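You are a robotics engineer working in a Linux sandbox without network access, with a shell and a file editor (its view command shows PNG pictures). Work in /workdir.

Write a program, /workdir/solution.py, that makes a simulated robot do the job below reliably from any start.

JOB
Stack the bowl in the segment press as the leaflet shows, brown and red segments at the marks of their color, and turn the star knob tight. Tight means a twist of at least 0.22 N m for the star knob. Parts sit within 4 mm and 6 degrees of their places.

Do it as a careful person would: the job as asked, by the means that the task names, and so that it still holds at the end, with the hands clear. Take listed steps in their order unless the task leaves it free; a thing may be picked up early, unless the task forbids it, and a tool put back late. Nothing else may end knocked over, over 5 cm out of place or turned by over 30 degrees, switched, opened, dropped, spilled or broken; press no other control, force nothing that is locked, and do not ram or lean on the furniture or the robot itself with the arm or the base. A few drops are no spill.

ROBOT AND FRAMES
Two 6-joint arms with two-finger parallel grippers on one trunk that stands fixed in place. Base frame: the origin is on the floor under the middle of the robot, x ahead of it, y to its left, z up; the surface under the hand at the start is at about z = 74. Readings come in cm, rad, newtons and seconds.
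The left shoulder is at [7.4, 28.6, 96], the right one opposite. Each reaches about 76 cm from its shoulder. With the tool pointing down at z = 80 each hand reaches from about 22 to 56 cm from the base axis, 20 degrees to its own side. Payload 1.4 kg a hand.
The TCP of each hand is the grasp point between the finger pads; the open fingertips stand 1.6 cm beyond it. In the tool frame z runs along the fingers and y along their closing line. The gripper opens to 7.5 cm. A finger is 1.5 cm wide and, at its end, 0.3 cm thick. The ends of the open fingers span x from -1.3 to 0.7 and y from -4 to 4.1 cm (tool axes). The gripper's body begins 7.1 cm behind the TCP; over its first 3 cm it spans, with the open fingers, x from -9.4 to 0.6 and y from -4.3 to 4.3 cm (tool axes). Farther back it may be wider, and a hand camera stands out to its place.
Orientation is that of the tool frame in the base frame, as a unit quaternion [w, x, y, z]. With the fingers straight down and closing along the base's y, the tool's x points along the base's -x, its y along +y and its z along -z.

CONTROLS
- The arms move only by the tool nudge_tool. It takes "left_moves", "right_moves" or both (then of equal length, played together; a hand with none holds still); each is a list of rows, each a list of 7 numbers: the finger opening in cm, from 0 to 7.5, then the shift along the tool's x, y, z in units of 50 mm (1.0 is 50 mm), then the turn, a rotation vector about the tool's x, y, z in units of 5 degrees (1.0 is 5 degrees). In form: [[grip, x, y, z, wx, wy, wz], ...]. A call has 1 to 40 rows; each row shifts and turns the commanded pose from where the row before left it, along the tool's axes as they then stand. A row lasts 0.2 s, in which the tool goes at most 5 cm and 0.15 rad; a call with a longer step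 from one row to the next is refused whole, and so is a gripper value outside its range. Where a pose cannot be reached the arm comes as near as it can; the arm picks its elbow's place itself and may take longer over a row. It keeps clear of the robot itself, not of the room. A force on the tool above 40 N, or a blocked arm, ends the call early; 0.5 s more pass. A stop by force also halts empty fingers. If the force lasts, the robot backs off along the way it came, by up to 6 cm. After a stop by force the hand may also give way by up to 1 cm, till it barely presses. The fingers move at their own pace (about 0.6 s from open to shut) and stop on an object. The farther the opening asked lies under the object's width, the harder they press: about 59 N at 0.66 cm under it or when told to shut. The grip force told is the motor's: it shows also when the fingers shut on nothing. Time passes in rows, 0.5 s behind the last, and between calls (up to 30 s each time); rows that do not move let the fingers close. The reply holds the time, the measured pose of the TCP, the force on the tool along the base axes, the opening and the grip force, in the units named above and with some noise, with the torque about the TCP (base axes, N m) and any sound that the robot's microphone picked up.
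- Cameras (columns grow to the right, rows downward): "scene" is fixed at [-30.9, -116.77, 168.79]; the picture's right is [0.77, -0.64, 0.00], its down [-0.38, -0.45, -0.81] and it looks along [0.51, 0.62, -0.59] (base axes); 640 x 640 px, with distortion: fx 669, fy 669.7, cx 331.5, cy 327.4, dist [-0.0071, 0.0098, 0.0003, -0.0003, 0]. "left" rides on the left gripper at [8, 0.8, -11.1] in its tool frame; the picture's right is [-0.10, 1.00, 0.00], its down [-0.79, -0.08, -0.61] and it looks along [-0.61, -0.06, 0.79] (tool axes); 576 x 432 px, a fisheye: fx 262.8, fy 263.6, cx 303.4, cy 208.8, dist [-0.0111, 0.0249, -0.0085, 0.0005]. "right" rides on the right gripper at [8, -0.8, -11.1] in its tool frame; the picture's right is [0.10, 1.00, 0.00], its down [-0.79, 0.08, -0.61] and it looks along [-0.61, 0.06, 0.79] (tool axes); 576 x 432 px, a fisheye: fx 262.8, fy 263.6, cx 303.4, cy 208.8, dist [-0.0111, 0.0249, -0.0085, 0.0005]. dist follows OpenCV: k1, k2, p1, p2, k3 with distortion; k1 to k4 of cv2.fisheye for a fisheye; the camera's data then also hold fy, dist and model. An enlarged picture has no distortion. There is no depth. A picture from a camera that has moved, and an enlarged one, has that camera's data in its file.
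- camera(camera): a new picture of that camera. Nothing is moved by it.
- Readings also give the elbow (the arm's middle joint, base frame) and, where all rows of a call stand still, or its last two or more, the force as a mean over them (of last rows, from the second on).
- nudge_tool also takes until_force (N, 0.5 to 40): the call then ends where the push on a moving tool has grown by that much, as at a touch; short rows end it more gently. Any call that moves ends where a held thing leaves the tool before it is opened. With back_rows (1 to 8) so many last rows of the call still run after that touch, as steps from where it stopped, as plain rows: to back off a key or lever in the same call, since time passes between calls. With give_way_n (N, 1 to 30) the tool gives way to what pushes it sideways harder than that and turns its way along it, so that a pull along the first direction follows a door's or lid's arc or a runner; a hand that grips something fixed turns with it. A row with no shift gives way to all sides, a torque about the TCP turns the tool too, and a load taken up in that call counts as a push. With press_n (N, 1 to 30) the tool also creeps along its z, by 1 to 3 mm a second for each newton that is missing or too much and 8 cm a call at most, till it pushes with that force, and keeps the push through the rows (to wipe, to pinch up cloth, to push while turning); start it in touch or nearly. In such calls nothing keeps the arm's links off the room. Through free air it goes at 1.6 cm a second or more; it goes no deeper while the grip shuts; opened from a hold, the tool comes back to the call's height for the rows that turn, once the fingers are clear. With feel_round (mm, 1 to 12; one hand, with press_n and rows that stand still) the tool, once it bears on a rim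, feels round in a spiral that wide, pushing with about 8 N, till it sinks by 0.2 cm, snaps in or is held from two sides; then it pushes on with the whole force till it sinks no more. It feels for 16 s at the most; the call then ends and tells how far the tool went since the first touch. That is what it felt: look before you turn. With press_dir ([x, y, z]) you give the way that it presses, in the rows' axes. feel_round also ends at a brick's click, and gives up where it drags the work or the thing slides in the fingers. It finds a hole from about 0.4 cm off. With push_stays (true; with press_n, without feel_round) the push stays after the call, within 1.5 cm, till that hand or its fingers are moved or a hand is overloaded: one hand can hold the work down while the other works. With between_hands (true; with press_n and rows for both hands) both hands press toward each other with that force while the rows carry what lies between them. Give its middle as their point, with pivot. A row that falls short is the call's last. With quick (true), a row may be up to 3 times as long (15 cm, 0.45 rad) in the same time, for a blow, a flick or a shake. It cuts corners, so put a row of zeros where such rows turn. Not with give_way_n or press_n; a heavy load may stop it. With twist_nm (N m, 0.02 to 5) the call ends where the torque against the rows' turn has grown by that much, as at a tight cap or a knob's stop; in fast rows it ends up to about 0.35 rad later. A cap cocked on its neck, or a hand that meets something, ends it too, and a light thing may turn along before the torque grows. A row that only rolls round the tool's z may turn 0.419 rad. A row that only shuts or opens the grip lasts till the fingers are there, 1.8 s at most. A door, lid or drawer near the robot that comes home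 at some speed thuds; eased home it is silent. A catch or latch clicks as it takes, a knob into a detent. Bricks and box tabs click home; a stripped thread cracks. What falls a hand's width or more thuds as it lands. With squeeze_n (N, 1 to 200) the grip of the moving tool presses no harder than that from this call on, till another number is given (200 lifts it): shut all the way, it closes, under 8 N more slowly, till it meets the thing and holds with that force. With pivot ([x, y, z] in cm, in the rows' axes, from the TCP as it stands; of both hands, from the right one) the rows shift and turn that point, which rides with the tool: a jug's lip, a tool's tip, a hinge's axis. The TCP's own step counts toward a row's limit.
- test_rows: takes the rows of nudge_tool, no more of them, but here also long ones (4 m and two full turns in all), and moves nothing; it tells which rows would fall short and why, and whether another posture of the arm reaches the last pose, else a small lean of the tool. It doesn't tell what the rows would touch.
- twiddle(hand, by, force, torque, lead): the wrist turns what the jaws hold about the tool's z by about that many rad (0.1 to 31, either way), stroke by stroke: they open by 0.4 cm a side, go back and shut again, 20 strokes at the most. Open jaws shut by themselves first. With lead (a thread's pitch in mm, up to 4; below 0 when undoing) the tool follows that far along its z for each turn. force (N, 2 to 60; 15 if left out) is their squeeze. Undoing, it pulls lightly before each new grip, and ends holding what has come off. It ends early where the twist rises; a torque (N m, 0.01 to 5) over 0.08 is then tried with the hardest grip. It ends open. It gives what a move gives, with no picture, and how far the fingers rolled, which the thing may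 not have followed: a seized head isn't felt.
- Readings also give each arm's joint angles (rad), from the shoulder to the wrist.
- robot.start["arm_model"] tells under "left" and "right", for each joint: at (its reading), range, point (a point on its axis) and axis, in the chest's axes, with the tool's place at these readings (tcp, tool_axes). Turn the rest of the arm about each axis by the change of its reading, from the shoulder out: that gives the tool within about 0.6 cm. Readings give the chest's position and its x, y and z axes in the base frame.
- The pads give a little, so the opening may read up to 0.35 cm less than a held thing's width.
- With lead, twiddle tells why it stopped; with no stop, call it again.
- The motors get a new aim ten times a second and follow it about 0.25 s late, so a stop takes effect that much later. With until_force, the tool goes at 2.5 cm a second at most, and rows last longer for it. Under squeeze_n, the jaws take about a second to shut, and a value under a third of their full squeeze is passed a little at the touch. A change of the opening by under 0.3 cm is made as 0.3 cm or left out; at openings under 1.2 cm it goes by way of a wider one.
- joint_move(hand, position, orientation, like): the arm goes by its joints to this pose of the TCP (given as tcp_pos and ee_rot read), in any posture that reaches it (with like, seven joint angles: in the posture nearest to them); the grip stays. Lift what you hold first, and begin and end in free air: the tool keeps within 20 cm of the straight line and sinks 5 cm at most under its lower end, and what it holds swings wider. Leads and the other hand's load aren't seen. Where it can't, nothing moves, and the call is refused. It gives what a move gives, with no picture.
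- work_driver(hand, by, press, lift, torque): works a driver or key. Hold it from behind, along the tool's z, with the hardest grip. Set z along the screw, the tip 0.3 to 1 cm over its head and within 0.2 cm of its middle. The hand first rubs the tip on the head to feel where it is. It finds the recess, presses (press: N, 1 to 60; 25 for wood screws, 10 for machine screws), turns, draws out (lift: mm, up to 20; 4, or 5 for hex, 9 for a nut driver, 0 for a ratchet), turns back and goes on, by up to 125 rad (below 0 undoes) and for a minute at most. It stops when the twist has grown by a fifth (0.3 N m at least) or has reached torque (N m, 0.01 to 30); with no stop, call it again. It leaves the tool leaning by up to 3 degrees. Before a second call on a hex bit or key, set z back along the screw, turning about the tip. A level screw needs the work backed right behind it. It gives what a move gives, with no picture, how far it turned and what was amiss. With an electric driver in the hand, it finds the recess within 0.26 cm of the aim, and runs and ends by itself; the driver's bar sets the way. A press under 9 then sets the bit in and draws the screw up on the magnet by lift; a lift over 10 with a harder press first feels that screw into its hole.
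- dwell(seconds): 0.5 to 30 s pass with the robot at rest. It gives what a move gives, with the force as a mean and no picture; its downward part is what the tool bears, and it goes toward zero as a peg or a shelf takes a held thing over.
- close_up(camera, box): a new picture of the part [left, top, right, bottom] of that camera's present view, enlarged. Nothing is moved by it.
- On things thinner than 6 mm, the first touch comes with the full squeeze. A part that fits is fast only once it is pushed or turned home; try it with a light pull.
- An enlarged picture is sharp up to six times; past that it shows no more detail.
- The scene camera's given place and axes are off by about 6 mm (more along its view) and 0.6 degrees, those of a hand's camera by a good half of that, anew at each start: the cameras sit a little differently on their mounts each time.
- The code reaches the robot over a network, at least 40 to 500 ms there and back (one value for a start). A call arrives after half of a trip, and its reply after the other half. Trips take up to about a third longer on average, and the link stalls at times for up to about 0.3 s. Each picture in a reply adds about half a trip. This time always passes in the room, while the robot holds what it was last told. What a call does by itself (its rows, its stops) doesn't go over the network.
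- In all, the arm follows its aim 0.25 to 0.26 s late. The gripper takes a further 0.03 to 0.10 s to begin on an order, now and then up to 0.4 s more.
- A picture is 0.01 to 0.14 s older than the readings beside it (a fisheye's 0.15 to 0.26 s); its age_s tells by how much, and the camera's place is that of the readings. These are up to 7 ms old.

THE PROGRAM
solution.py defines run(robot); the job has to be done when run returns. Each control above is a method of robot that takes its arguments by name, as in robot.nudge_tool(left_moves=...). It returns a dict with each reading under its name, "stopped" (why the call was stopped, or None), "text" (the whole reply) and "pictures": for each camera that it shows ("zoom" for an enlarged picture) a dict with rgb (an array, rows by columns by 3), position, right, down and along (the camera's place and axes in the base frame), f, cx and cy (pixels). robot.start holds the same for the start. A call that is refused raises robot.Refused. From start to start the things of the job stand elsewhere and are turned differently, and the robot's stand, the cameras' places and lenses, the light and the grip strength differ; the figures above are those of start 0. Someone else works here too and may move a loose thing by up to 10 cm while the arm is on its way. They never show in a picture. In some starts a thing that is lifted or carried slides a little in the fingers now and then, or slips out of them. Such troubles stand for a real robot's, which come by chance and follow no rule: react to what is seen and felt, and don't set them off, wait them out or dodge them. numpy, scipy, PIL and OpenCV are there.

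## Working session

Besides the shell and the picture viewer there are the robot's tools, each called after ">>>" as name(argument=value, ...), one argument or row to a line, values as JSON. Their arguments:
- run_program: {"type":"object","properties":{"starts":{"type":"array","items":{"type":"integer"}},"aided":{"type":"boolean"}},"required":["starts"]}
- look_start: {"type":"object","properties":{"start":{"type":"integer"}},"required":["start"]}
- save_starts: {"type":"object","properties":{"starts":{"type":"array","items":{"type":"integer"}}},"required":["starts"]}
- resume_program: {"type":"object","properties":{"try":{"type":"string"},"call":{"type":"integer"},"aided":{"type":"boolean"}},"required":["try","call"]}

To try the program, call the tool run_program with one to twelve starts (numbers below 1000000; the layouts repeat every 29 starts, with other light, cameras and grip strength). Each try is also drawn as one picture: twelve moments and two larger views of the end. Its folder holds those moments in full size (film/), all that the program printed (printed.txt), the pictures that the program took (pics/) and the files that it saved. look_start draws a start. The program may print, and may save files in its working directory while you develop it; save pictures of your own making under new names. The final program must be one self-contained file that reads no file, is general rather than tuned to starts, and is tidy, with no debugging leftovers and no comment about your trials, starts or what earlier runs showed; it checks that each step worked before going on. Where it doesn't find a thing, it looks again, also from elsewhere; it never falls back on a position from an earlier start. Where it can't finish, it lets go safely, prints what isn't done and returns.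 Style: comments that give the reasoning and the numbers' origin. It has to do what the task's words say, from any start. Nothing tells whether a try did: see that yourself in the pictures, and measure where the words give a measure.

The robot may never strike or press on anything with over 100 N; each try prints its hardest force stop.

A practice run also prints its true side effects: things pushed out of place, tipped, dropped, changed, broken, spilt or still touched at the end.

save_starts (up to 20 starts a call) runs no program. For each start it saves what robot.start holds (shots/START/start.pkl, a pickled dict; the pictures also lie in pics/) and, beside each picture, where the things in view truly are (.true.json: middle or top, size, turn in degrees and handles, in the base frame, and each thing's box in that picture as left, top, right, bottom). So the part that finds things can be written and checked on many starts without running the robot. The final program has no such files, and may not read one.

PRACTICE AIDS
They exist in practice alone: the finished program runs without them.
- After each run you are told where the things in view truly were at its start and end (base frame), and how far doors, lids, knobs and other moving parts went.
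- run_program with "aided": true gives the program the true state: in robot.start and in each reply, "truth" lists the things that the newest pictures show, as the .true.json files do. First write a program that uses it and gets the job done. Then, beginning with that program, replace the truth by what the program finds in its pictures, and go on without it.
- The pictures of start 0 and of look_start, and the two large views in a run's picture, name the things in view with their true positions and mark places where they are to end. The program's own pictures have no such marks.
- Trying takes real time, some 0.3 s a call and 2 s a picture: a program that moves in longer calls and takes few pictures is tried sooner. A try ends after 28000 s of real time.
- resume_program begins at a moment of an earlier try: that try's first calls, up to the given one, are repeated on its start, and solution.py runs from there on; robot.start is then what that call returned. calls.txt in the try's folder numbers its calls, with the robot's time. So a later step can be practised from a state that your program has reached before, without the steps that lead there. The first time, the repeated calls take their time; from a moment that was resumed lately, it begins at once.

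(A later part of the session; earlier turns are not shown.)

```bash
cd /workdir/dev/src; cat 10_geometry.py 20_shapes.py 37_parts.py 45_hand.py 35_press.py
```

```text
import collections
import contextlib
import functools
import itertools

import cv2
import numpy as np
from scipy.spatial import ConvexHull
from scipy.spatial.transform import Rotation

# ---------------------------------------------------------------------------------------------
# Rigid motions. Lengths are in cm, angles in rad, poses are 4 x 4 matrices.
# ---------------------------------------------------------------------------------------------
X, Y, Z = np.eye(3)
DEG = np.pi / 180


def unit(v):
    v = np.asarray(v, float)
    return v / np.maximum(np.linalg.norm(v, axis=-1, keepdims=True), 1e-12)


def norm(v):
    return float(np.linalg.norm(v))


def turn(vector):
    """The rotation matrix of a rotation vector."""
    return cv2.Rodrigues(np.asarray(vector, float).copy())[0]


def turn_vector(matrix):
    return Rotation.from_matrix(matrix).as_rotvec()


def turn_onto(a, b):
    """The least rotation that takes direction a to direction b."""
    axis = np.cross(a, b)
    return turn(unit(axis) * np.arctan2(norm(axis), np.dot(a, b)))


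def pose(rotation=None, place=(0, 0, 0)):
    out = np.eye(4)
    if rotation is not None:
        out[:3, :3] = rotation
    out[:3, 3] = place
    return out


def shift(place):
    return pose(None, place)


def spin(vector):
    return pose(turn(vector))


def inverse(T):
    return np.linalg.inv(T)


def carry(T, points):
    return np.asarray(points, float) @ T[:3, :3].T + T[:3, 3]


def nudged(T, step):
    """T shifted by step[:3] and turned about its own origin by step[3:], both in the outer axes."""
    return pose(turn(step[3:]) @ T[:3, :3], T[:3, 3] + step[:3])


def gap(T, goal):
    """The step for which nudged(T, step) is the goal."""
    return np.r_[goal[:3, 3] - T[:3, 3], turn_vector(goal[:3, :3] @ T[:3, :3].T)]


def polar(radius, angle, z=0.0):
    return np.array([radius * np.cos(angle), radius * np.sin(angle), z])


def wrap(angle, period=2 * np.pi):
    return (angle + period / 2) % period - period / 2


def yaw_of(T):
    return np.arctan2(T[1, 0], T[0, 0])
# ---------------------------------------------------------------------------------------------
# Shapes: edges to be matched with pictures, and convex solids that hide or hinder.
# ---------------------------------------------------------------------------------------------
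class Solids:
    """A union of convex solids, each given by its corner points."""

    def __init__(self, corners):
        self.corners = [np.asarray(c, float) for c in corners]
        planes = [np.unique(ConvexHull(c).equations.round(4), axis=0) for c in self.corners]
        most = max(len(p) for p in planes)
        self.planes = np.array([np.vstack([p, np.repeat(p[:1], most - len(p), 0)]) for p in planes])
        self.points = np.vstack(self.corners)
        self.low, self.high = self.points.min(0), self.points.max(0)
        self.middle = (self.low + self.high) / 2
        self.radius = float(np.linalg.norm(self.points - self.middle, axis=1).max())

    def skin(self):
        """Points along the edges and across the faces, closer together on small things."""
        spacing, points = np.clip(self.radius / 11, 0.55, 8), [self.points]
        for corners in self.corners:
            for a, b in {tuple(sorted(pair)) for face in ConvexHull(corners).simplices
                         for pair in zip(face, np.roll(face, 1))}:
                points.append(np.linspace(corners[a], corners[b], int(norm(corners[a] - corners[b]) / spacing) + 2))
        points = np.vstack(points)
        return points[np.unique(np.round(points / (0.5 * spacing)), axis=0, return_index=True)[1]]

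    def distance(self, points):
        """A lower bound of each point's distance from the solids; negative inside."""
        return (self.planes[:, :, :3] @ points.T + self.planes[:, :, 3:]).max(1).min(0)

    def hides(self, points, eye, grown=-0.03):
        """Which points are hidden from the eye. Shrunk a little, a solid spares its own edges."""
        at_point = self.planes[:, :, :3] @ points.T + self.planes[:, :, 3:] - grown
        at_eye = (self.planes[:, :, :3] @ eye + self.planes[:, :, 3] - grown)[:, :, None]
        slope = at_eye - at_point
        cut = -at_point / np.where(np.abs(slope) < 1e-9, 1e-9, slope)
        enter = np.where(slope <= -1e-9, cut, 0).max(1)
        leave = np.where(slope > -1e-9, cut, 1).min(1)
        return (enter < leave).any(0)


def apart(body, other, most):
    """The distance between two bodies, or most if it is more. A body is a pair of solids and their pose."""
    (a, A), (b, B) = body, other
    T = inverse(A) @ B
    if norm(np.maximum(np.abs(carry(T, b.middle) - a.middle) - (a.high - a.middle), 0)) < b.radius + most:
        for solids, points in ((a, carry(T, b.skin)), (b, carry(inverse(T), a.skin))):
            points = points[((points > solids.low - most) & (points < solids.high + most)).all(1)]
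            most = min(most, solids.distance(points).min()) if len(points) and most > 0 else most
    return most


class Shape:
    """Edges are (start, end, one face's normal, the other's, round); a round one shows only as an outline."""

    def __init__(self, edges, solids, spacing=0.2):
        rows = []
        for a, b, n1, n2, is_round in edges:
            count = max(1, round(norm(b - a) / spacing))
            for t in (np.arange(count) + 0.5) / count:
                rows.append(np.r_[a + t * (b - a), unit(b - a), unit(n1), unit(n2), is_round])
        rows = np.array(rows)
        self.points, self.along, self.n1, self.n2 = (rows[:, i:i + 3] for i in (0, 3, 6, 9))
        self.round = rows[:, 12] > 0
        self.solids = Solids(solids)
        self.corners = self.solids.points
        self.radius = float(np.linalg.norm(self.corners, axis=1).max())

    def visible(self, eye):
        """The numbers of the edge points that the eye sees, and which of them lie on the outline."""
        sight = unit(eye - self.points)
        front1, front2 = (sight * self.n1).sum(1) > 0, (sight * self.n2).sum(1) > 0
        outline = front1 != front2
        index = np.flatnonzero(np.where(self.round, outline, front1 | front2))
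        index = index[~self.solids.hides(self.points[index], eye)]
        return index, outline[index]


def prism_corners(polygon, low, high):
    return np.array([[x, y, z] for z in (low, high) for x, y in polygon])


def box(x0, x1, y0, y1, low, high):
    return prism_corners(rectangle(x0, x1, y0, y1), low, high)


def prism_edges(polygon, low, high):
    """The edges of a counter-clockwise polygon drawn out along z."""
    p = np.c_[polygon, np.zeros(len(polygon))]
    sides = unit(np.cross(np.roll(p, -1, 0) - p, Z))
    edges = []
    for i, a in enumerate(p):
        b = p[(i + 1) % len(p)]
        edges += [(a + low * Z, b + low * Z, sides[i], -Z, False), (a + high * Z, b + high * Z, sides[i], Z, False),
                  (a + low * Z, a + high * Z, sides[i], sides[i - 1], sides[i] @ sides[i - 1] > np.cos(25 * DEG))]
    return edges


def regular(radius, sides=24, phase=0.0):
    return [polar(radius, phase + 2 * np.pi * i / sides)[:2] for i in range(sides)]


def rectangle(x0, x1, y0, y1):
    return [(x0, y0), (x1, y0), (x1, y1), (x0, y1)]


def painted(polygon, z, facing=Z):
    """The border of a mark or a hole on a level face."""
    p = np.c_[polygon, np.full(len(polygon), z)]
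    return [(a, b, facing, facing, False) for a, b in zip(p, np.roll(p, -1, 0))]


def placed(T, edges):
    R = T[:3, :3]
    return [(carry(T, a), carry(T, b), R @ n1, R @ n2, r) for a, b, n1, n2, r in edges]


# ---------------------------------------------------------------------------------------------
# The loose parts. Each has its origin at half height, with z up as it sits in the press.
# ---------------------------------------------------------------------------------------------
# The fingers close along a line through a point, on that width; their tips pass the point by depth.
Pinch = collections.namedtuple("Pinch", "point closing width depth cost")


class Kind:
    """A sort of part.

    folds: how often it repeats in a turn about z (0 if it is round). flips: whether upside down is the same.
    rests: the ways it can lie, as the direction that then points down; it may be put down in the first stands.
    slack: by how many degrees it may be let go tilted and still fall into the intended rest.
    """

    def __init__(self, name, colour, shape, folds, flips, rests, pinches, slack=0, stands=1):
        self.name, self.colour, self.shape, self.folds, self.flips = name, colour, shape, folds, flips
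        self.rests, self.slack, self.stands = unit(rests), slack, stands
        self.pinches = [Pinch(tuple(point), tuple(closing), *rest) for point, closing, *rest in pinches]
        self.solids, self.radius = shape.solids, shape.radius
        self.half = float(shape.corners[:, 2].max())
        steps = folds or 24
        self.symmetries = np.array([spin(Z * 2 * np.pi * k / steps) @ spin(X * np.pi * flip)
                                    for flip in range(1 + flips) for k in range(steps)])

    def drop(self, T):
        """How far its lowest point lies under its origin."""
        return -float((self.shape.corners @ T[2, :3]).min())

    def lying(self, down, yaw):
        """The pose in which it lies on z = 0 with that direction down."""
        R = turn(Z * yaw) @ (turn(X * np.pi) if down[2] > 0.999 else turn_onto(down, -Z))
        return pose(R, Z * self.drop(R))

    def nearest_rest(self, T):
        """The rest that a pose is nearest to, as a direction of this very pose, and the angle to it."""
        down = -T[2, :3]
        rests = np.vstack([self.rests @ S[:3, :3].T for S in self.symmetries])
        best = rests[(rests @ down).argmax()]
        return best, float(np.arccos(min(best @ down, 1.0)))

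    def like(self, T, model):
        """The description of pose T, among those that symmetry allows, which is nearest to a model pose."""
        T = max((T @ S for S in self.symmetries), key=lambda pose_: np.trace(model[:3, :3].T @ pose_[:3, :3]))
        return T if self.folds else T @ spin(Z * yaw_of(inverse(T) @ model))


def cylinder(radius, low, high, sides=24):
    return prism_edges(regular(radius, sides), low, high), [prism_corners(regular(radius, sides), low, high)]


def segment_kind(wood):
    """A twelfth of a ring, with its long face toward +x."""
    polygon = [(-1.2, -1.195), (1.2, -1.84), (1.2, 1.84), (-1.2, 1.195)]
    shape = Shape(prism_edges(polygon, -1.1, 1.1), [prism_corners(polygon, -1.1, 1.1)], 0.15)
    # The fingertips end at half height, over the press's fence. The slanted faces give a poor hold.
    pinches = [(0 * X, X, 2.4, 0.05, 0), (0 * X, Z, 2.2, 0.25, 0), (0.1 * X, Y, 3.4, 0.25, 13)]
    return Kind(wood + " segment", wood, shape, 1, True, [-Z, polar(1, 105 * DEG), X, -X], pinches, 20, 2)


def ring_kind(wood, outer, inner):
    """A twelve-sided ring, 1.9 high; outer and inner are the distances of its flats from the axis."""
    out, hole = (regular(r / np.cos(15 * DEG), 12, 15 * DEG) for r in (outer, inner))
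    shape = Shape(prism_edges(out, -0.95, 0.95) + prism_edges(hole[::-1], -0.95, 0.95),
                  [prism_corners([out[k - 1], out[k], hole[k], hole[k - 1]], -0.95, 0.95) for k in range(12)])
    pinches = [(X * (outer + inner) / 2, X, outer - inner, depth, cost)
               for depth, cost in ((0.45, 0), (0.1, 2), (-0.2, 5))]
    return Kind(wood + " ring", wood, shape, 12, True, [-Z], pinches)


def spider_kind():
    """A hub with three fins, whose chamfered steps lie 1 mm inside the three rings."""
    low, profile, steps = -3.55, [(1.0, -3.55)], []
    for radius, top in ((5.1, -0.83), (4.0, 1.1), (3.0, 3.05)):
        corners = [(radius, low), (radius, top - 0.54), (radius - 0.32, top)]
        profile, steps, low = profile + corners, steps + [[(0, low), *corners, (0, top)]], top
    hub, solids = cylinder(1.13, -3.55, 3.55, 16)
    edges = [e for e in hub if e[1][2] > 0] + painted(regular(0.55, 12), 3.55)
    fin = [e for e in prism_edges(profile + [(1.0, low)], -0.31, 0.31) if max(e[0][0], e[1][0]) > 1.1]
    for angle in np.arange(3) * 120 * DEG:
        T = spin(Z * angle) @ spin(X * 90 * DEG)
        edges += placed(T, fin)
        solids += [carry(T, prism_corners(step, -0.31, 0.31)) for step in steps]
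    pinches = [((r, 0, z), Y, 0.62, 0.6, cost) for r, z, cost in ((2.4, 1.2, 0), (2.9, -0.2, 0), (3.8, -1.6, 2))]
    lying = polar(np.cos(15 * DEG), 60 * DEG, np.sin(15 * DEG))
    return Kind("spider", "orange", Shape(edges, solids), 3, False, [-Z, lying], pinches, 15, 2)


def disc_kind():
    (plate, plate_solid), (foot, foot_solid) = cylinder(4.17, -1.5, 0, 36), cylinder(2.38, 0.01, 1.5)
    shape = Shape(plate + foot + painted(regular(0.55, 12), 1.5), plate_solid + foot_solid)
    pinches = [(0.75 * Z, X, 4.76, depth, cost) for depth, cost in ((0.3, 0), (0.0, 2))]
    return Kind("base disc", "walnut", shape, 0, False, [-Z], pinches)


def washer_kind():
    edges, solids = cylinder(1.71, -0.75, 0.75)
    edges += painted(regular(0.57, 12), 0.75) + painted(regular(0.57, 12), -0.75, -Z)
    return Kind("washer", "steel", Shape(edges, solids, 0.1), 0, True, [-Z, X], [(0 * X, X, 3.42, 0.2, 0)], 35)


def knob_kind():
    """A hub under a core with six lobes. Black on black, only its outline and its top's rim can be seen."""
    hub, solids = cylinder(0.95, -1.45, -0.15, 16)
    edges = [e for e in hub if e[1][2] < -1.4 or e[4]] + painted(regular(1.5), 1.38)
    solids.append(prism_corners(regular(1.45, 12), -0.15, 1.45))
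    lobe, (lobe_solid,) = cylinder(0.69, -0.15, 1.3, 16)
    for angle in POCKETS[::2]:
        T = spin(Z * angle) @ shift(X * 1.69)
        edges += placed(T, [e[:4] + (True,) for e in lobe if e[0][0] + e[1][0] > -0.5])
        solids.append(carry(T, lobe_solid))
    # It lies on its hub, on two lobes, on two lobes and the hub's rim, or on its top.
    rests = [-Z, polar(1, 30 * DEG), polar(0.734, 30 * DEG, -0.679), Z]
    pinches = [(0.55 * Z, Y, 4.3, 0.7, 0), (0.55 * Z, X, 4.76, 0.7, 2)]
    return Kind("star knob", "black", Shape(edges, solids, 0.1), 6, False, rests, pinches, 10, 3)


MAPLE, WALNUT, PADAUK = (segment_kind(wood) for wood in ("maple", "walnut", "padauk"))
RINGS = [ring_kind("walnut", 7.6, 5.2), ring_kind("maple", 6.5, 4.1), ring_kind("padauk", 5.4, 3.1)]
SPIDER, DISC, WASHER, KNOB = spider_kind(), disc_kind(), washer_kind(), knob_kind()
# How many there are, the largest first: a piece of a ring could otherwise pass for a segment.
STOCK = {**dict.fromkeys([*RINGS, SPIDER, DISC], 1), MAPLE: 6, WALNUT: 3, PADAUK: 3, KNOB: 1, WASHER: 1}
# ---------------------------------------------------------------------------------------------
# The gripper in its tool frame, from the data sheet and from pictures of it.
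# ---------------------------------------------------------------------------------------------
TIP = 1.6
FINGER_FRONT = 0.62
# Sections of a finger: z, x of its back edge, and its inner and outer face's distance from the pad.
FINGER = [(TIP, -0.47, 0.0, 0.28), (0.2, -1.74, 0.01, 0.52), (-1.15, -2.97, 0.09, 0.75), (-4.05, -5.6, 0.1, 1.96),
          (-5.5, -9.4, 0.1, 2.45), (-7.1, -9.4, 0.1, 2.45)]


def finger_solids(opening):
    return [np.array([[x, side * (opening / 2 + y), z] for z, back, inner, outer in pair
                      for x in (back, FINGER_FRONT) for y in (inner, outer)])
            for side in (-1, 1) for pair in (FINGER[0:3:2], FINGER[2:4], FINGER[3:6:2], FINGER[4:6])]


def finger_outline(opening):
    """The lines along which the hand's camera sees the fingers against the background."""
    line = [(-4.83, 0.22, -3.2), (-1.74, 0.01, 0.2), (-0.47, 0.01, TIP), (0.61, 0.01, TIP), (0.61, 0.278, TIP),
            (0.63, 0.754, -1.15), (0.63, 1.96, -4.05)]
    lines = [(np.array(line) + Y * opening / 2) * [1, side, 1] for side in (-1, 1)]
    edges = [(a, b, X, X, False) for points in lines for a, b in zip(points, points[1:])]
    return Shape(edges, [box(-9, 0, -4, 4, -10, -8)], spacing=0.1)


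@functools.lru_cache(maxsize=None)
def hand_solids(tenths, side):
    """Fingers at an opening in mm, the body, the camera on its stalk, the roll motor and a socket."""
    camera = np.array([8, 0.8 if side == "left" else -0.8, -11.1])
    cube = box(-1.3, 1.3, -1.3, 1.3, -1.4, 1.3) @ turn(Y * 142 * DEG).T + camera
    stalk = [end + corner for end in ([-2, 0, -12.6], camera + [0.4, 0, -0.6])
             for corner in box(0, 0.1, -0.7, 0.7, -0.7, 0.7)]
    return Solids(finger_solids(tenths / 10) + [
        box(-9.5, 0.7, -4.4, 4.4, -9.4, -6.5), cube, stalk,
        prism_corners(regular(3.3, 8), -21, -9.4) - 4.4 * X, box(-9.5, -7, -2, 2, -12, -9.4)])


def hand(opening, side):
    return hand_solids(int(round(10 * np.clip(opening, 0, 7.5))), side)
# ---------------------------------------------------------------------------------------------
# The press. Its origin is on the board under the rod, its x points at a red mark. The sizes of
# the press and of the parts are measured from enlarged pictures of them.
# ---------------------------------------------------------------------------------------------
TABLE, BOARD = 74.0, 75.5
BASE_TOP, FLOOR, BOSS_TOP, FENCE_TOP, DIVIDER_TOP, ROD_TOP = 1.96, 2.6, 3.0, 3.21, 3.5, 15.8
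POCKETS = 30 * DEG * np.arange(12)  # marks alternate with plain pockets: red, plain, brown, plain
FLOOR_MARK, FENCE_MARK = rectangle(5.96, 7.34, -1.0, 1.0), rectangle(8.18, 8.74, -1.3, 1.3)


def press_shape():
    base, plate, rod = rectangle(-9.5, 9.5, -9.5, 9.5), regular(9.39, 36), regular(0.487, 16)
    boss, fence = regular(5.38 / np.cos(15 * DEG), 12, 15 * DEG), rectangle(8.02, 8.89, -1.93, 1.93)
    edges = painted(base, BASE_TOP) + painted(plate, FLOOR) + painted(boss, BOSS_TOP)
    edges += [e for e in prism_edges(rod, BOSS_TOP + 0.3, ROD_TOP - 1.0) if e[4]]
    solids = [prism_corners(base, 0, BASE_TOP), prism_corners(regular(9.39, 12), BASE_TOP, FLOOR),
              prism_corners(boss, FLOOR, BOSS_TOP), prism_corners(regular(0.487, 8), BOSS_TOP, ROD_TOP)]
    for number, angle in enumerate(POCKETS):
        T = spin(Z * angle)
        edges += placed(T, painted(fence, FENCE_TOP))
        solids.append(carry(T, prism_corners(fence, FLOOR, FENCE_TOP)))
        solids.append(carry(T @ spin(Z * 15 * DEG), box(5.45, 8.55, -0.1, 0.1, FLOOR, DIVIDER_TOP - 0.05)))
        if number % 2 == 0:
            edges += placed(T, painted(FLOOR_MARK, FLOOR + 0.01) + painted(FENCE_MARK, FENCE_TOP + 0.01))
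    for x, y in rectangle(-8.25, 8.25, -8.25, 8.25):
        edges += placed(shift([x, y, 0]), painted(regular(0.6, 6), 2.36))
    return Shape(edges, solids)


PRESS = press_shape()


def from_above(views, level, corner, cells, cell):
    """The views laid onto a level plane, rows along x and columns along y, and which cells they cover."""
    rows, columns = np.mgrid[:cells[0], :cells[1]]
    points = np.stack([corner[0] + cell * rows, corner[1] + cell * columns, np.full(rows.shape, level)], -1)
    picture, seen = np.zeros(points.shape, np.float32), np.zeros(rows.shape, bool)
    for view in views:
        pixels = view.project(points).astype(np.float32)
        shown = view.shows(pixels) & ~seen
        smooth = cv2.GaussianBlur(view.rgb, (0, 0), 2.0)
        picture[shown] = cv2.remap(smooth, pixels, None, cv2.INTER_LINEAR)[shown]
        seen |= shown
    return picture, seen


def guess_press(views, near, reach):
    """The pose within reach of near at which a drawing of the press from above fits best, and how well."""
    cell, half = 0.5, 23
    cells = 2 * (int(reach / cell) + half) + 1
    corner = np.asarray(near[:2]) - cell * (cells // 2)
    picture, seen = from_above(views, BOARD + FLOOR, corner, (cells, cells), cell)
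    if seen.sum() < 500:
        return 0.0, None
    picture[~seen] = np.median(picture[seen], axis=0)

    def features(rgb):
        red = np.maximum(rgb[..., 0] - rgb[..., 1], 0)
        return cv2.GaussianBlur(np.dstack([rgb[..., 1], 2 * red]), (0, 0), 1.0)

    picture, best = features(picture), (0.0, None)
    for yaw in np.arange(0, 120, 5) * DEG:
        drawing = np.full((2 * half + 1, 2 * half + 1, 3), 90, np.float32)
        patches = [(0, regular(9.2), (200, 200, 200))]
        patches += [(angle, mark, (75, 60, 55) if number % 2 else (200, 60, 50))
                    for number, angle in enumerate(POCKETS[::2]) for mark in (FLOOR_MARK, FENCE_MARK)]
        for angle, polygon, colour in patches:
            pixels = (np.array(polygon) @ turn(Z * (yaw + angle))[:2, :2].T / cell + half)[:, ::-1]
            cv2.fillConvexPoly(drawing, np.round(16 * pixels).astype(np.int32), colour, shift=4)
        scores = cv2.matchTemplate(picture, features(drawing), cv2.TM_CCOEFF_NORMED)
        row, column = np.unravel_index(scores.argmax(), scores.shape)
        if scores[row, column] > best[0]:
            place = corner + cell * (np.array([row, column]) + half)
            best = float(scores[row, column]), pose(turn(Z * yaw), [*place, BOARD])
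    return best


def find_press(view, near, reach, hiders=()):
    """Fit the press to a view that shows all of it. The marks repeat every 120 degrees; the base does not."""
    score, guess = guess_press([view], near, reach)
    if score < 0.3:
        return Fit(None)
    loose = [3, 3, 3, 0.1, 0.1, 0.1]
    rough = fit_edges(view, PRESS, guess, loose, 24).pose
    turned = [rough @ spin(Z * third * 120 * DEG) for third in range(3)]
    fits = [fit_edges(view, PRESS, T, loose, 8, [(solids, T @ seat) for solids, seat in hiders]) for T in turned]
    return max(fits, key=lambda fit: fit.match)
```

```bash
cd /workdir/runs; ls 017_start3 017_start3/film; cat /workdir/dev/hook.py; cat /workdir/dev/show.py; cat /workdir/dev/offline.py
```

```text
017_start3:
calls.txt
film
film.png
log.pkl
pics
printed.txt
solution.py
start.pkl
state_121.pkl
state_146.pkl
state_162.pkl
state_218.pkl
state_221.pkl
state_236.pkl
state_254.pkl
state_284.pkl
state_288.pkl
state_303.pkl
state_321.pkl
state_348.pkl
state_372.pkl
state_427.pkl
state_45.pkl
state_458.pkl
state_510.pkl
state_514.pkl
state_530.pkl
state_599.pkl
state_616.pkl
state_648.pkl
state_678.pkl
state_706.pkl
state_73.pkl
state_732.pkl
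state_750.pkl
state_775.pkl
state_811.pkl
state_842.pkl
state_856.pkl
state_89.pkl
state_993.pkl
state_996.pkl
trace.txt

017_start3/film:
00_0s.png
01_52s.png
02_131s.png
03_226s.png
04_323s.png
05_504s.png
06_697s.png
07_1016s.png
08_1188s.png
09_1465s.png
10_1721s.png
11_2037s.png
import pickle, time, traceback, os, io, sys
np.set_printoptions(suppress=True,linewidth=200,precision=1)
LOG=[]; NZ=[0]; JOB=[None]; TRACE=open('trace.txt','w'); T0=time.process_time(); W0=time.time(); W=[W0]; CALLS=[0]; TRUTH=[None]
RESUME=globals().get('RESUME'); CAP=globals().get('CAP',4500)
def now(): return max(a.reply['t'] for a in JOB[0].arms) if JOB[0] else 0
def say(*a): print(f'{now():6.1f} z{NZ[0]-1}',*[np.round(x,2) if isinstance(x,float) else x for x in a],file=TRACE,flush=True)
def save_log(): pickle.dump(LOG,open('log.pkl','wb'))
def state(a): return dict(side=a.side,aim=a.aim.copy(),read=a.read.copy(),errors=a.errors.copy(),opening=a.opening,grip=a.grip,force=a.force,torque=a.reply[a.side+'_torque'],mount=a.mount.copy(),t=a.reply['t'],grey=a.grey.copy(),tool=a.tool,learnt=a.learnt.copy())
def wrapm(cls,name):
    def deco(f):
        old=getattr(cls,name); setattr(cls,name,lambda self,*a,**k:f(old,self,*a,**k))
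    return deco
MM=[10,10,10,57,57,57]
class Spy:
    def __init__(self,robot): self.robot=robot; self.start=robot.start; self.Refused=robot.Refused
    def __getattr__(self,name):
        f=getattr(self.robot,name)
        def call(**k):
            if CALLS[1:]==[]: CALLS.append(0); r=f(**k); CALLS[0]+=1; W[0]=time.time(); return r
            if time.time()-W[0]>CAP: raise Stuck('dev: wall time')
            CALLS[0]+=1; r=f(**k); t=r.get('text','')
            if 'truth' in r: TRUTH[0]=r['truth']
            extra=' '.join(l for l in t.split('\n') if not l.startswith(('left','right','chest','t:')))
            if r.get('stopped') or name in('twiddle','work_driver') or 'feel_round' in k or any(w in t for w in('short','cannot','sound','thud','reach','click')): say('   !!',name,extra.replace('; the commanded pose is now the measured one','')[:500])
            return r
        return call
@wrapm(Arm,'play')
def _(old,self,rows,**o):
    before=state(self); out=old(self,rows,**o)
    LOG.append(dict(state(self),what='play',before=before,aims=np.array([r[0] for r in rows]),stopped=out,options=o,mode=MODE[0]))
    return out
MODE=[None]
@wrapm(Arm,'follow')
def _(old,self,path,*a,**k):
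    MODE[0]=dict(free=k.get('free',True),goal=path[-1].copy(),start=self.joints,n=len(path)); out=old(self,path,*a,**k); MODE[0]=None; return out
@wrapm(Arm,'window')
def _(old,self,low,high):
    v=old(self,low,high); v.number=NZ[0]; NZ[0]+=1
    LOG.append(dict(state(self),what='view',zoom=v.number,pose=v.pose.copy(),low=low,high=high,truth=TRUTH[0],press=JOB[0] and JOB[0].room.press)); return v
def notefit(what,view,kind,fit,**k):
    if fit.pose is not None: LOG.append(dict(what='fit',tag=what,zoom=view.number,kind=kind,pose=inverse(view.pose)@fit.pose,match=fit.match,score=fit.score,count=fit.count,**k))
@wrapm(Arm,'find_mount')
def _(old,self):
    m=self.mount.copy(); ok=old(self); say('mount',self.side,ok,gap(m,self.mount)*[10,10,10,1000,1000,1000]); return ok
@wrapm(Gauge,'update')
def _(old,self,arm,view,fit):
    e=gap(fit.pose,self.press); old(self,arm,view,fit); notefit('press',view,'press',fit)
    if fit.match<.55 or (JOB[0].room.ground is not None and norm(e[:3])>.6): say('   press',arm.side,fit.match,fit.count,e*MM)
@wrapm(Lookout,'see_press')
def _(old,self,*a):
    T=old(self,*a)
    if T is None: say('   PRESS NOT SEEN')
    return T
@wrapm(Lookout,'see_held')
def _(old,self,view,plan,doubt):
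    g=plan.grip; fit=old(self,view,plan,doubt); notefit('held',view,plan.thing.kind.name,fit); loose=doubt==-1
    A,B=inverse(g),inverse(plan.grip); d=gap(A,B)*MM
    if loose or np.abs(d).max()>.8 or fit.match<.5: say('   held',fit.match,fit.count,d,'open',plan.arm.opening)
    return fit
@wrapm(Lookout,'refit')
def _(old,self,view,thing,careful):
    fit=old(self,view,thing,careful); notefit('rest',view,thing.kind.name,fit); d=gap(thing.pose,thing.kind.like(fit.pose,thing.pose))*MM
    if careful or fit.score<.6 or np.abs(d).max()>15: say('   refit','TARGET' if careful else '',thing.kind.name,thing.pose[:3,3],fit.score,d)
    return fit
@wrapm(Lookout,'hunt')
def _(old,self,thing,*a):
    say('HUNT',thing.kind.name,None if thing.pose is None else thing.pose[:3,3],*a); old(self,thing,*a); say('  ->',thing.lost or thing.pose[:3,3])
def tilt_of(T): return round(float(np.degrees(np.arccos(min(1,abs(T[2,2]))))))
@wrapm(Lookout,'prepare')
def _(old,self):
    JOB[0]=self
    if RESUME: return load_state(self)
    old(self); say('press',self.room.press[:3,3],yaw_of(self.room.press)/DEG,'board',self.room.ground.pose[:2,3],self.room.ground.half)
    say('map',' '.join(f"{t.kind.name[0]}{t.kind.name.split()[-1][0]}"+('LOST' if t.lost else f"{t.pose[:2,3].round().astype(int)}t{tilt_of(t.pose)}") for t in self.room.things))
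KINDS={k.name:k for k in STOCK}
def dump_state(job):
    room=job.room; seats=[s for step in job.steps for s in step]
    arms=[{k:(v if k!='reply' else {n:x for n,x in v.items() if n!='pictures'}) for k,v in a.__dict__.items() if k not in('robot','chain','errors','lens','load')} for a in job.arms]
    things=[dict(t.__dict__,kind=t.kind.name,at=[i for i,s in enumerate(seats) if s.thing is t]) for t in room.things]
    g=room.ground
    pickle.dump(dict(arms=arms,things=things,press=room.press,gauge=(job.gauge.state,job.gauge.covariance),ground=dict(pose=g.pose,half=g.half,corners=g.corners,field=g.field.corners,solids=g.solids.corners)),open(f'state_{CALLS[0]}.pkl','wb'))
def load_state(job):
    d=pickle.loads(RESUME['state']) if isinstance(RESUME,dict) else RESUME; room=job.room; seats=[s for step in job.steps for s in step]
    for a,s in zip(job.arms,d['arms']): a.__dict__.update(s)
    job.gauge.state[:]=d['gauge'][0]; job.gauge.covariance=d['gauge'][1]; room.press=d['press']
    room.ground=g=Ground.__new__(Ground); g.__dict__.update(d['ground']); g.field=Solids(g.field); g.solids=Solids(g.solids)
    for s in d['things']:
        t=Thing(KINDS[s['kind']],None); t.__dict__.update({k:v for k,v in s.items() if k not in('kind','at')}); room.things.append(t)
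        for i in s['at']: seats[i].thing=t
def lean(T): return round(float(np.degrees(np.arccos(min(1,-T[2,2])))))
def tell(p): return f'{p.arm.side} -> '+(f'seat {yaw_of(p.seat.pose)/DEG:.0f}' if p.seat else f'{p.target[:2,3]} t{tilt_of(p.target)}')+f' effort {p.effort} lean {lean(p.tool)}'
@wrapm(Job,'choose')
def _(old,self,seats):
    if max(t.failures for t in self.room.things)>4.5: raise Stuck('dev: too many failures')
    save_log(); dump_state(self); c=CALLS[0]; p=old(self,seats); t=p.thing
    say(f'PLAN [call {c}] {t.kind.name} {t.pose[:3,3]} t{tilt_of(t.pose)} lean {lean(t.pose@p.grip)} pinch {p.pinches.index(p.pinch)} {tell(p)} cost {p.cost:.0f} cpu {time.process_time()-T0:.0f} wall {time.time()-W0:.0f}'); return p
@wrapm(Job,'replan')
def _(old,self,plan,aside):
    say('REPLAN',aside); ok=old(self,plan,aside); say('  ->',ok and tell(plan)); return ok
@wrapm(Job,'set_aside')
def _(old,self,plan): say('SET ASIDE'); old(self,plan)
@wrapm(Lookout,'review')
def _(old,self,t): say('REVIEW',t.kind.name); old(self,t)
@wrapm(Gauge,'level')
def _(old,self,arm,view,fit,h):
    z=fit.pose[2,3]; old(self,arm,view,fit,h)
    if abs(z-h)>.2: say('   level',arm.side,(z-h)*10,(fit.pose[2,3]-h)*10)
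@wrapm(Job,'pick')
def _(old,self,plan):
    ok=old(self,plan)
    if not ok: say('PICK FAILED',plan.arm.opening)
    return ok
@wrapm(Job,'inspect')
def _(old,self,*a):
    try: return old(self,*a)
    except Slipped: say('SLIPPED',a[0].arm.opening,a[0].arm.tool[:3,3]); raise
@wrapm(Room,'route')
def _(old,self,arm,goal,*a):
    w=old(self,arm,goal,*a)
    if w is None: say('   NO ROUTE',arm.side,arm.tool[:3,3],arm.tool_at(goal)[:3,3])
    return w
_run=run
def run(robot):
    spy=Spy(robot)
    if RESUME: spy.start=pickle.loads(RESUME['start']); CALLS[0]=RESUME['call']
    pickle.dump({k:v for k,v in spy.start.items()},open('start.pkl','wb'))
    try: _run(spy)
    except Exception: say(traceback.format_exc()); print(traceback.format_exc()[-400:])
    save_log(); say('END cpu',time.process_time()-T0,'wall',time.time()-W0)
"""python3 show.py RUN cols size [raw] [crop=x0,y0,x1,y1] z1 z2 .. -> /tmp/a.png with the logged fits drawn"""
import sys; sys.path.insert(0,'/workdir/dev')
from tools import *
G={}; loadsrc(G)
KINDS={k.name:k for k in G['STOCK']}
def getview(run,n,L=None,z=None):
    L=L or runlog(run); z=z or zoompaths(run); l=[l for l in L if l['what']=='view' and l['zoom']==n][0]
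    d=loadpic(z[n]); v=G['View'](d['rgb'],d['f'],[d['cx'],d['cy']],l['pose'],l['grey']); v.log=l; v.number=n
    v.blind=cv2.dilate(v.silhouette(G['hand'](l['opening'],l['side']),l['tool'],9),np.ones((7,7)))
    return v
def overlay(v,items,k=2,g=.7):
    im=cv2.resize(gamma(v.rgb,g),None,fx=k,fy=k,interpolation=cv2.INTER_CUBIC)
    for shape,T,col in items:
        idx,_=shape.visible(G['carry'](G['inverse'](T),v.eye))
        for p in v.project(G['carry'](T,shape.points[idx])):
            cv2.circle(im,tuple(np.clip(((p+.5)*k-.5)*4,-1e5,1e5).round().astype(int).tolist()),2*k,col,-1,cv2.LINE_AA,2)
    return im
def sheet(ims,cols,size,out='/tmp/a.png'):
    ims=[cv2.resize(i,(size,int(size*i.shape[0]/i.shape[1])),interpolation=cv2.INTER_AREA) for i in ims]
    h=max(i.shape[0] for i in ims); ims=[np.pad(i,((0,h-i.shape[0]),(0,0),(0,0))) for i in ims]
    ims+=[np.zeros_like(ims[0])]*(-len(ims)%cols)
    Image.fromarray(np.vstack([np.hstack(ims[i:i+cols]) for i in range(0,len(ims),cols)])).save(out)
if __name__=='__main__':
    run,cols,size=sys.argv[1],int(sys.argv[2]),int(sys.argv[3]); L=runlog(run); z=zoompaths(run); ims=[]; raw=False; crop=None
    for a in sys.argv[4:]:
        if a in('raw','fit'): raw=a=='raw'; continue
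        if a.startswith('crop='): crop=[int(x) for x in a[5:].split(',')] if a[5:] else None; continue
        n=int(a); v=getview(run,n,L,z)
        items=[] if raw else [((G['PRESS'] if f['kind']=='press' else KINDS[f['kind']].shape),v.pose@f['pose'],{'press':(0,255,255),'held':(255,0,255)}.get(f['tag'],(0,255,0))) for f in L if f['what']=='fit' and f['zoom']==n and f['pose'] is not None]
        k=2 if not crop else 3
        im=overlay(v,items,k)
        if crop: im=np.ascontiguousarray(im[crop[1]*k:crop[3]*k,crop[0]*k:crop[2]*k])
        cv2.putText(im,a,(8,40),0,1.3,(255,255,0),3); ims.append(im)
    sheet(ims,cols,size)
"""job,L=world('13_9',call): a Job with the state saved at (or before) that call; getview(run,n) for its pictures"""
from show import *
globals().update(G)
class Fake:
    Refused=Exception
    def __init__(s,start): s.start=start
def say(*a): pass
G['say']=say; G['MM']=[10,10,10,57,57,57]; G['notefit']=lambda *a,**k:None
def states(run): return sorted(int(os.path.basename(p)[6:-4]) for p in glob.glob(rundir(run)+'/state_*.pkl'))
def world(run,call=10**9):
    c=max(s for s in states(run) if s<=call); d=pickle.load(open(f'{rundir(run)}/state_{c}.pkl','rb'))
    job=Job(Fake(pickle.load(open(rundir(run)+'/start.pkl','rb')))); room=job.room; seats=[s for step in job.steps for s in step]
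    for a,s in zip(job.arms,d['arms']): a.__dict__.update(s)
    job.gauge.state[:]=d['gauge'][0]; job.gauge.covariance=d['gauge'][1]; room.press=d['press']
    room.ground=g=Ground.__new__(Ground); g.__dict__.update(d['ground']); g.field=Solids(g.field); g.solids=Solids(g.solids)
    for s in d['things']:
        t=Thing(KINDS[s['kind']],None); t.__dict__.update({k:v for k,v in s.items() if k not in('kind','at')}); room.things.append(t)
        for i in s['at']:
            if len(seats)>i and seats[i].kind is t.kind: seats[i].thing=t
    return job
def tilt_of(T): return round(float(np.degrees(np.arccos(min(1,abs(T[2,2]))))))
def closeup(v,kind,T,label,r=None):
    s=v.towards(T[:3,3],r or 1.6*kind.radius,100/(r or 1.6*kind.radius)); im=overlay(s,[(kind.shape,T,(0,255,0))],1,.7); cv2.putText(im,label,(3,14),0,.45,(255,255,0),1); return im
```

```bash
cd /workdir/runs; for s in 3 15; do echo == $s; grep -nE "stroke|thread|knob at|!!|press" 017_start$s/trace.txt | cut -c1-200 | tail -32; done
```

```text
== 3
566:1720.6 z379    press right 0.49 640 [ 1.8  0.4  0.9  0.1 -0.1 -0.1]
568:1735.4 z380    press right 0.47 648 [ 2.5  2.8  1.2  0.1 -0.3 -0.1]
569:1735.4 z380 thread [-0.3 -1.2  1.2  0.4  0.  -8.1]
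570:1746.4 z381    press right 0.44 672 [ 2.4  0.   0.6 -0.1 -0.3  0. ]
571:1762.8 z381 stroke [  0.1  -0.6 169.8] True False False 4.69
572:1770.6 z382    press right 0.44 663 [ 2.4  0.   0.6 -0.1 -0.3 -0.1]
573:1788.7 z382 stroke [  0.1  -1.  169. ] True False False 4.39
574:1796.6 z383    press right 0.43 661 [ 1.7 -0.3  0.8 -0.1 -0.2 -0.1]
575:1813.2 z383 stroke [ -0.1  -0.6 168.1] True False False 4.66
576:1821.1 z384    press right 0.43 660 [ 1.9 -0.   1.  -0.1 -0.2 -0.2]
577:1840.4 z384 stroke [  0.1  -0.8 167.3] True False False 4.28
578:1848.3 z385    press right 0.45 351 [ 1.3 -0.   0.6 -0.2 -0.2 -0. ]
579:1869.4 z385 stroke [  0.1  -0.4 166.6] True False False 4.69
580:1877.4 z386    press right 0.44 692 [ 1.7  0.4  0.7 -0.2 -0.3 -0. ]
581:1896.8 z386 stroke [  0.2  -0.6 165.5] True False False 4.28
582:1904.7 z387    press right 0.45 693 [ 1.2 -0.2  0.6 -0.2 -0.2 -0.1]
583:1925.9 z387 stroke [  0.3  -0.7 164.7] True False False 4.69
584:1933.8 z388    press right 0.44 682 [ 1.5  0.   0.8 -0.2 -0.3 -0. ]
585:1955.1 z388 stroke [  0.1  -0.5 163.7] True False False 4.25
586:1962.9 z389    press right 0.44 685 [ 1.8 -0.   0.9 -0.2 -0.3  0.1]
587:1966.9 z389    !! nudge_tool stops so far: 1, the hardest at 40 N stopped in row 11 (right hand): the torque grew by the amount asked
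588:1972.4 z389 stroke [  0.   -0.7 162.9] True True False 4.69
589:1974.9 z390    press right 0.46 380 [ 0.1 -0.6  0.6 -0.1 -0.1  0.1]
590:1994.7 z390 stroke [ -0.4  -0.2 162.3] True False False 4.22
591:1999.9 z391    press right 0.44 675 [ 1.8  0.1  0.8 -0.1 -0.2 -0.1]
592:2004.0 z391    !! nudge_tool stops so far: 1, the hardest at 40 N stopped in row 3 (right hand): the torque grew by the amount asked
593:2006.1 z391 stroke [  0.1  -0.7 162.7] True True False 4.59
594:2010.1 z392    press right 0.46 382 [ 0.  -0.3  0.7 -0.2  0.  -0. ]
595:2016.6 z392    !! nudge_tool stops so far: 1, the hardest at 40 N stopped in row 19 (right hand): the torque grew by the amount asked
596:2024.5 z392 stroke [  0.   -0.5 162.3] True False True 4.22
597:2027.5 z393    press right 0.46 440 [ 0.8  1.   0.9 -0.1  0.  -0. ]
598:2027.5 z393 knob at [ -0.2  -0.9 163.1]
== 15
3: 105.6 z21 press [38.7 30.1 75.5] 90.16 board [48.5 30.2] [20.4 43.4]
374:1290.6 z278    press left 0.6 634 [ 6.4  7.9 -0.1 -0.  -0.3 -3.5]
375:1290.6 z278 thread [ 0.8  0.2  1.8  1.  -0.5 18.8]
376:1321.2 z279 stroke [ -0.   -0.3 169.1] True False False 4.71
377:1345.0 z280 stroke [  0.3  -0.  168.3] True False False 4.29
378:1372.0 z281 stroke [  0.1  -0.3 167.5] True False False 4.71
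379:1398.1 z282 stroke [  0.2  -0.1 166.6] True False False 4.29
380:1424.5 z283 stroke [  0.1  -0.2 165.7] True False False 4.68
381:1450.0 z284 stroke [  0.3  -0.3 164.7] True False False 4.26
382:1474.4 z285 stroke [  0.2  -0.2 163.9] True False False 4.68
383:1499.1 z286 stroke [  0.2  -0.2 163. ] True False False 4.26
384:1511.7 z287    !! nudge_tool stopped in row 19 (left hand): the torque grew by the amount asked
385:1522.0 z287 stroke [  0.2  -0.2 162.2] True True False 4.68
386:1532.3 z288    !! nudge_tool stopped in row 13 (left hand): the torque grew by the amount asked
387:1538.2 z288 stroke [  0.2   0.1 161.4] True False True 4.2
388:1541.6 z289 knob at [  0.4  -0.1 161.2]
```

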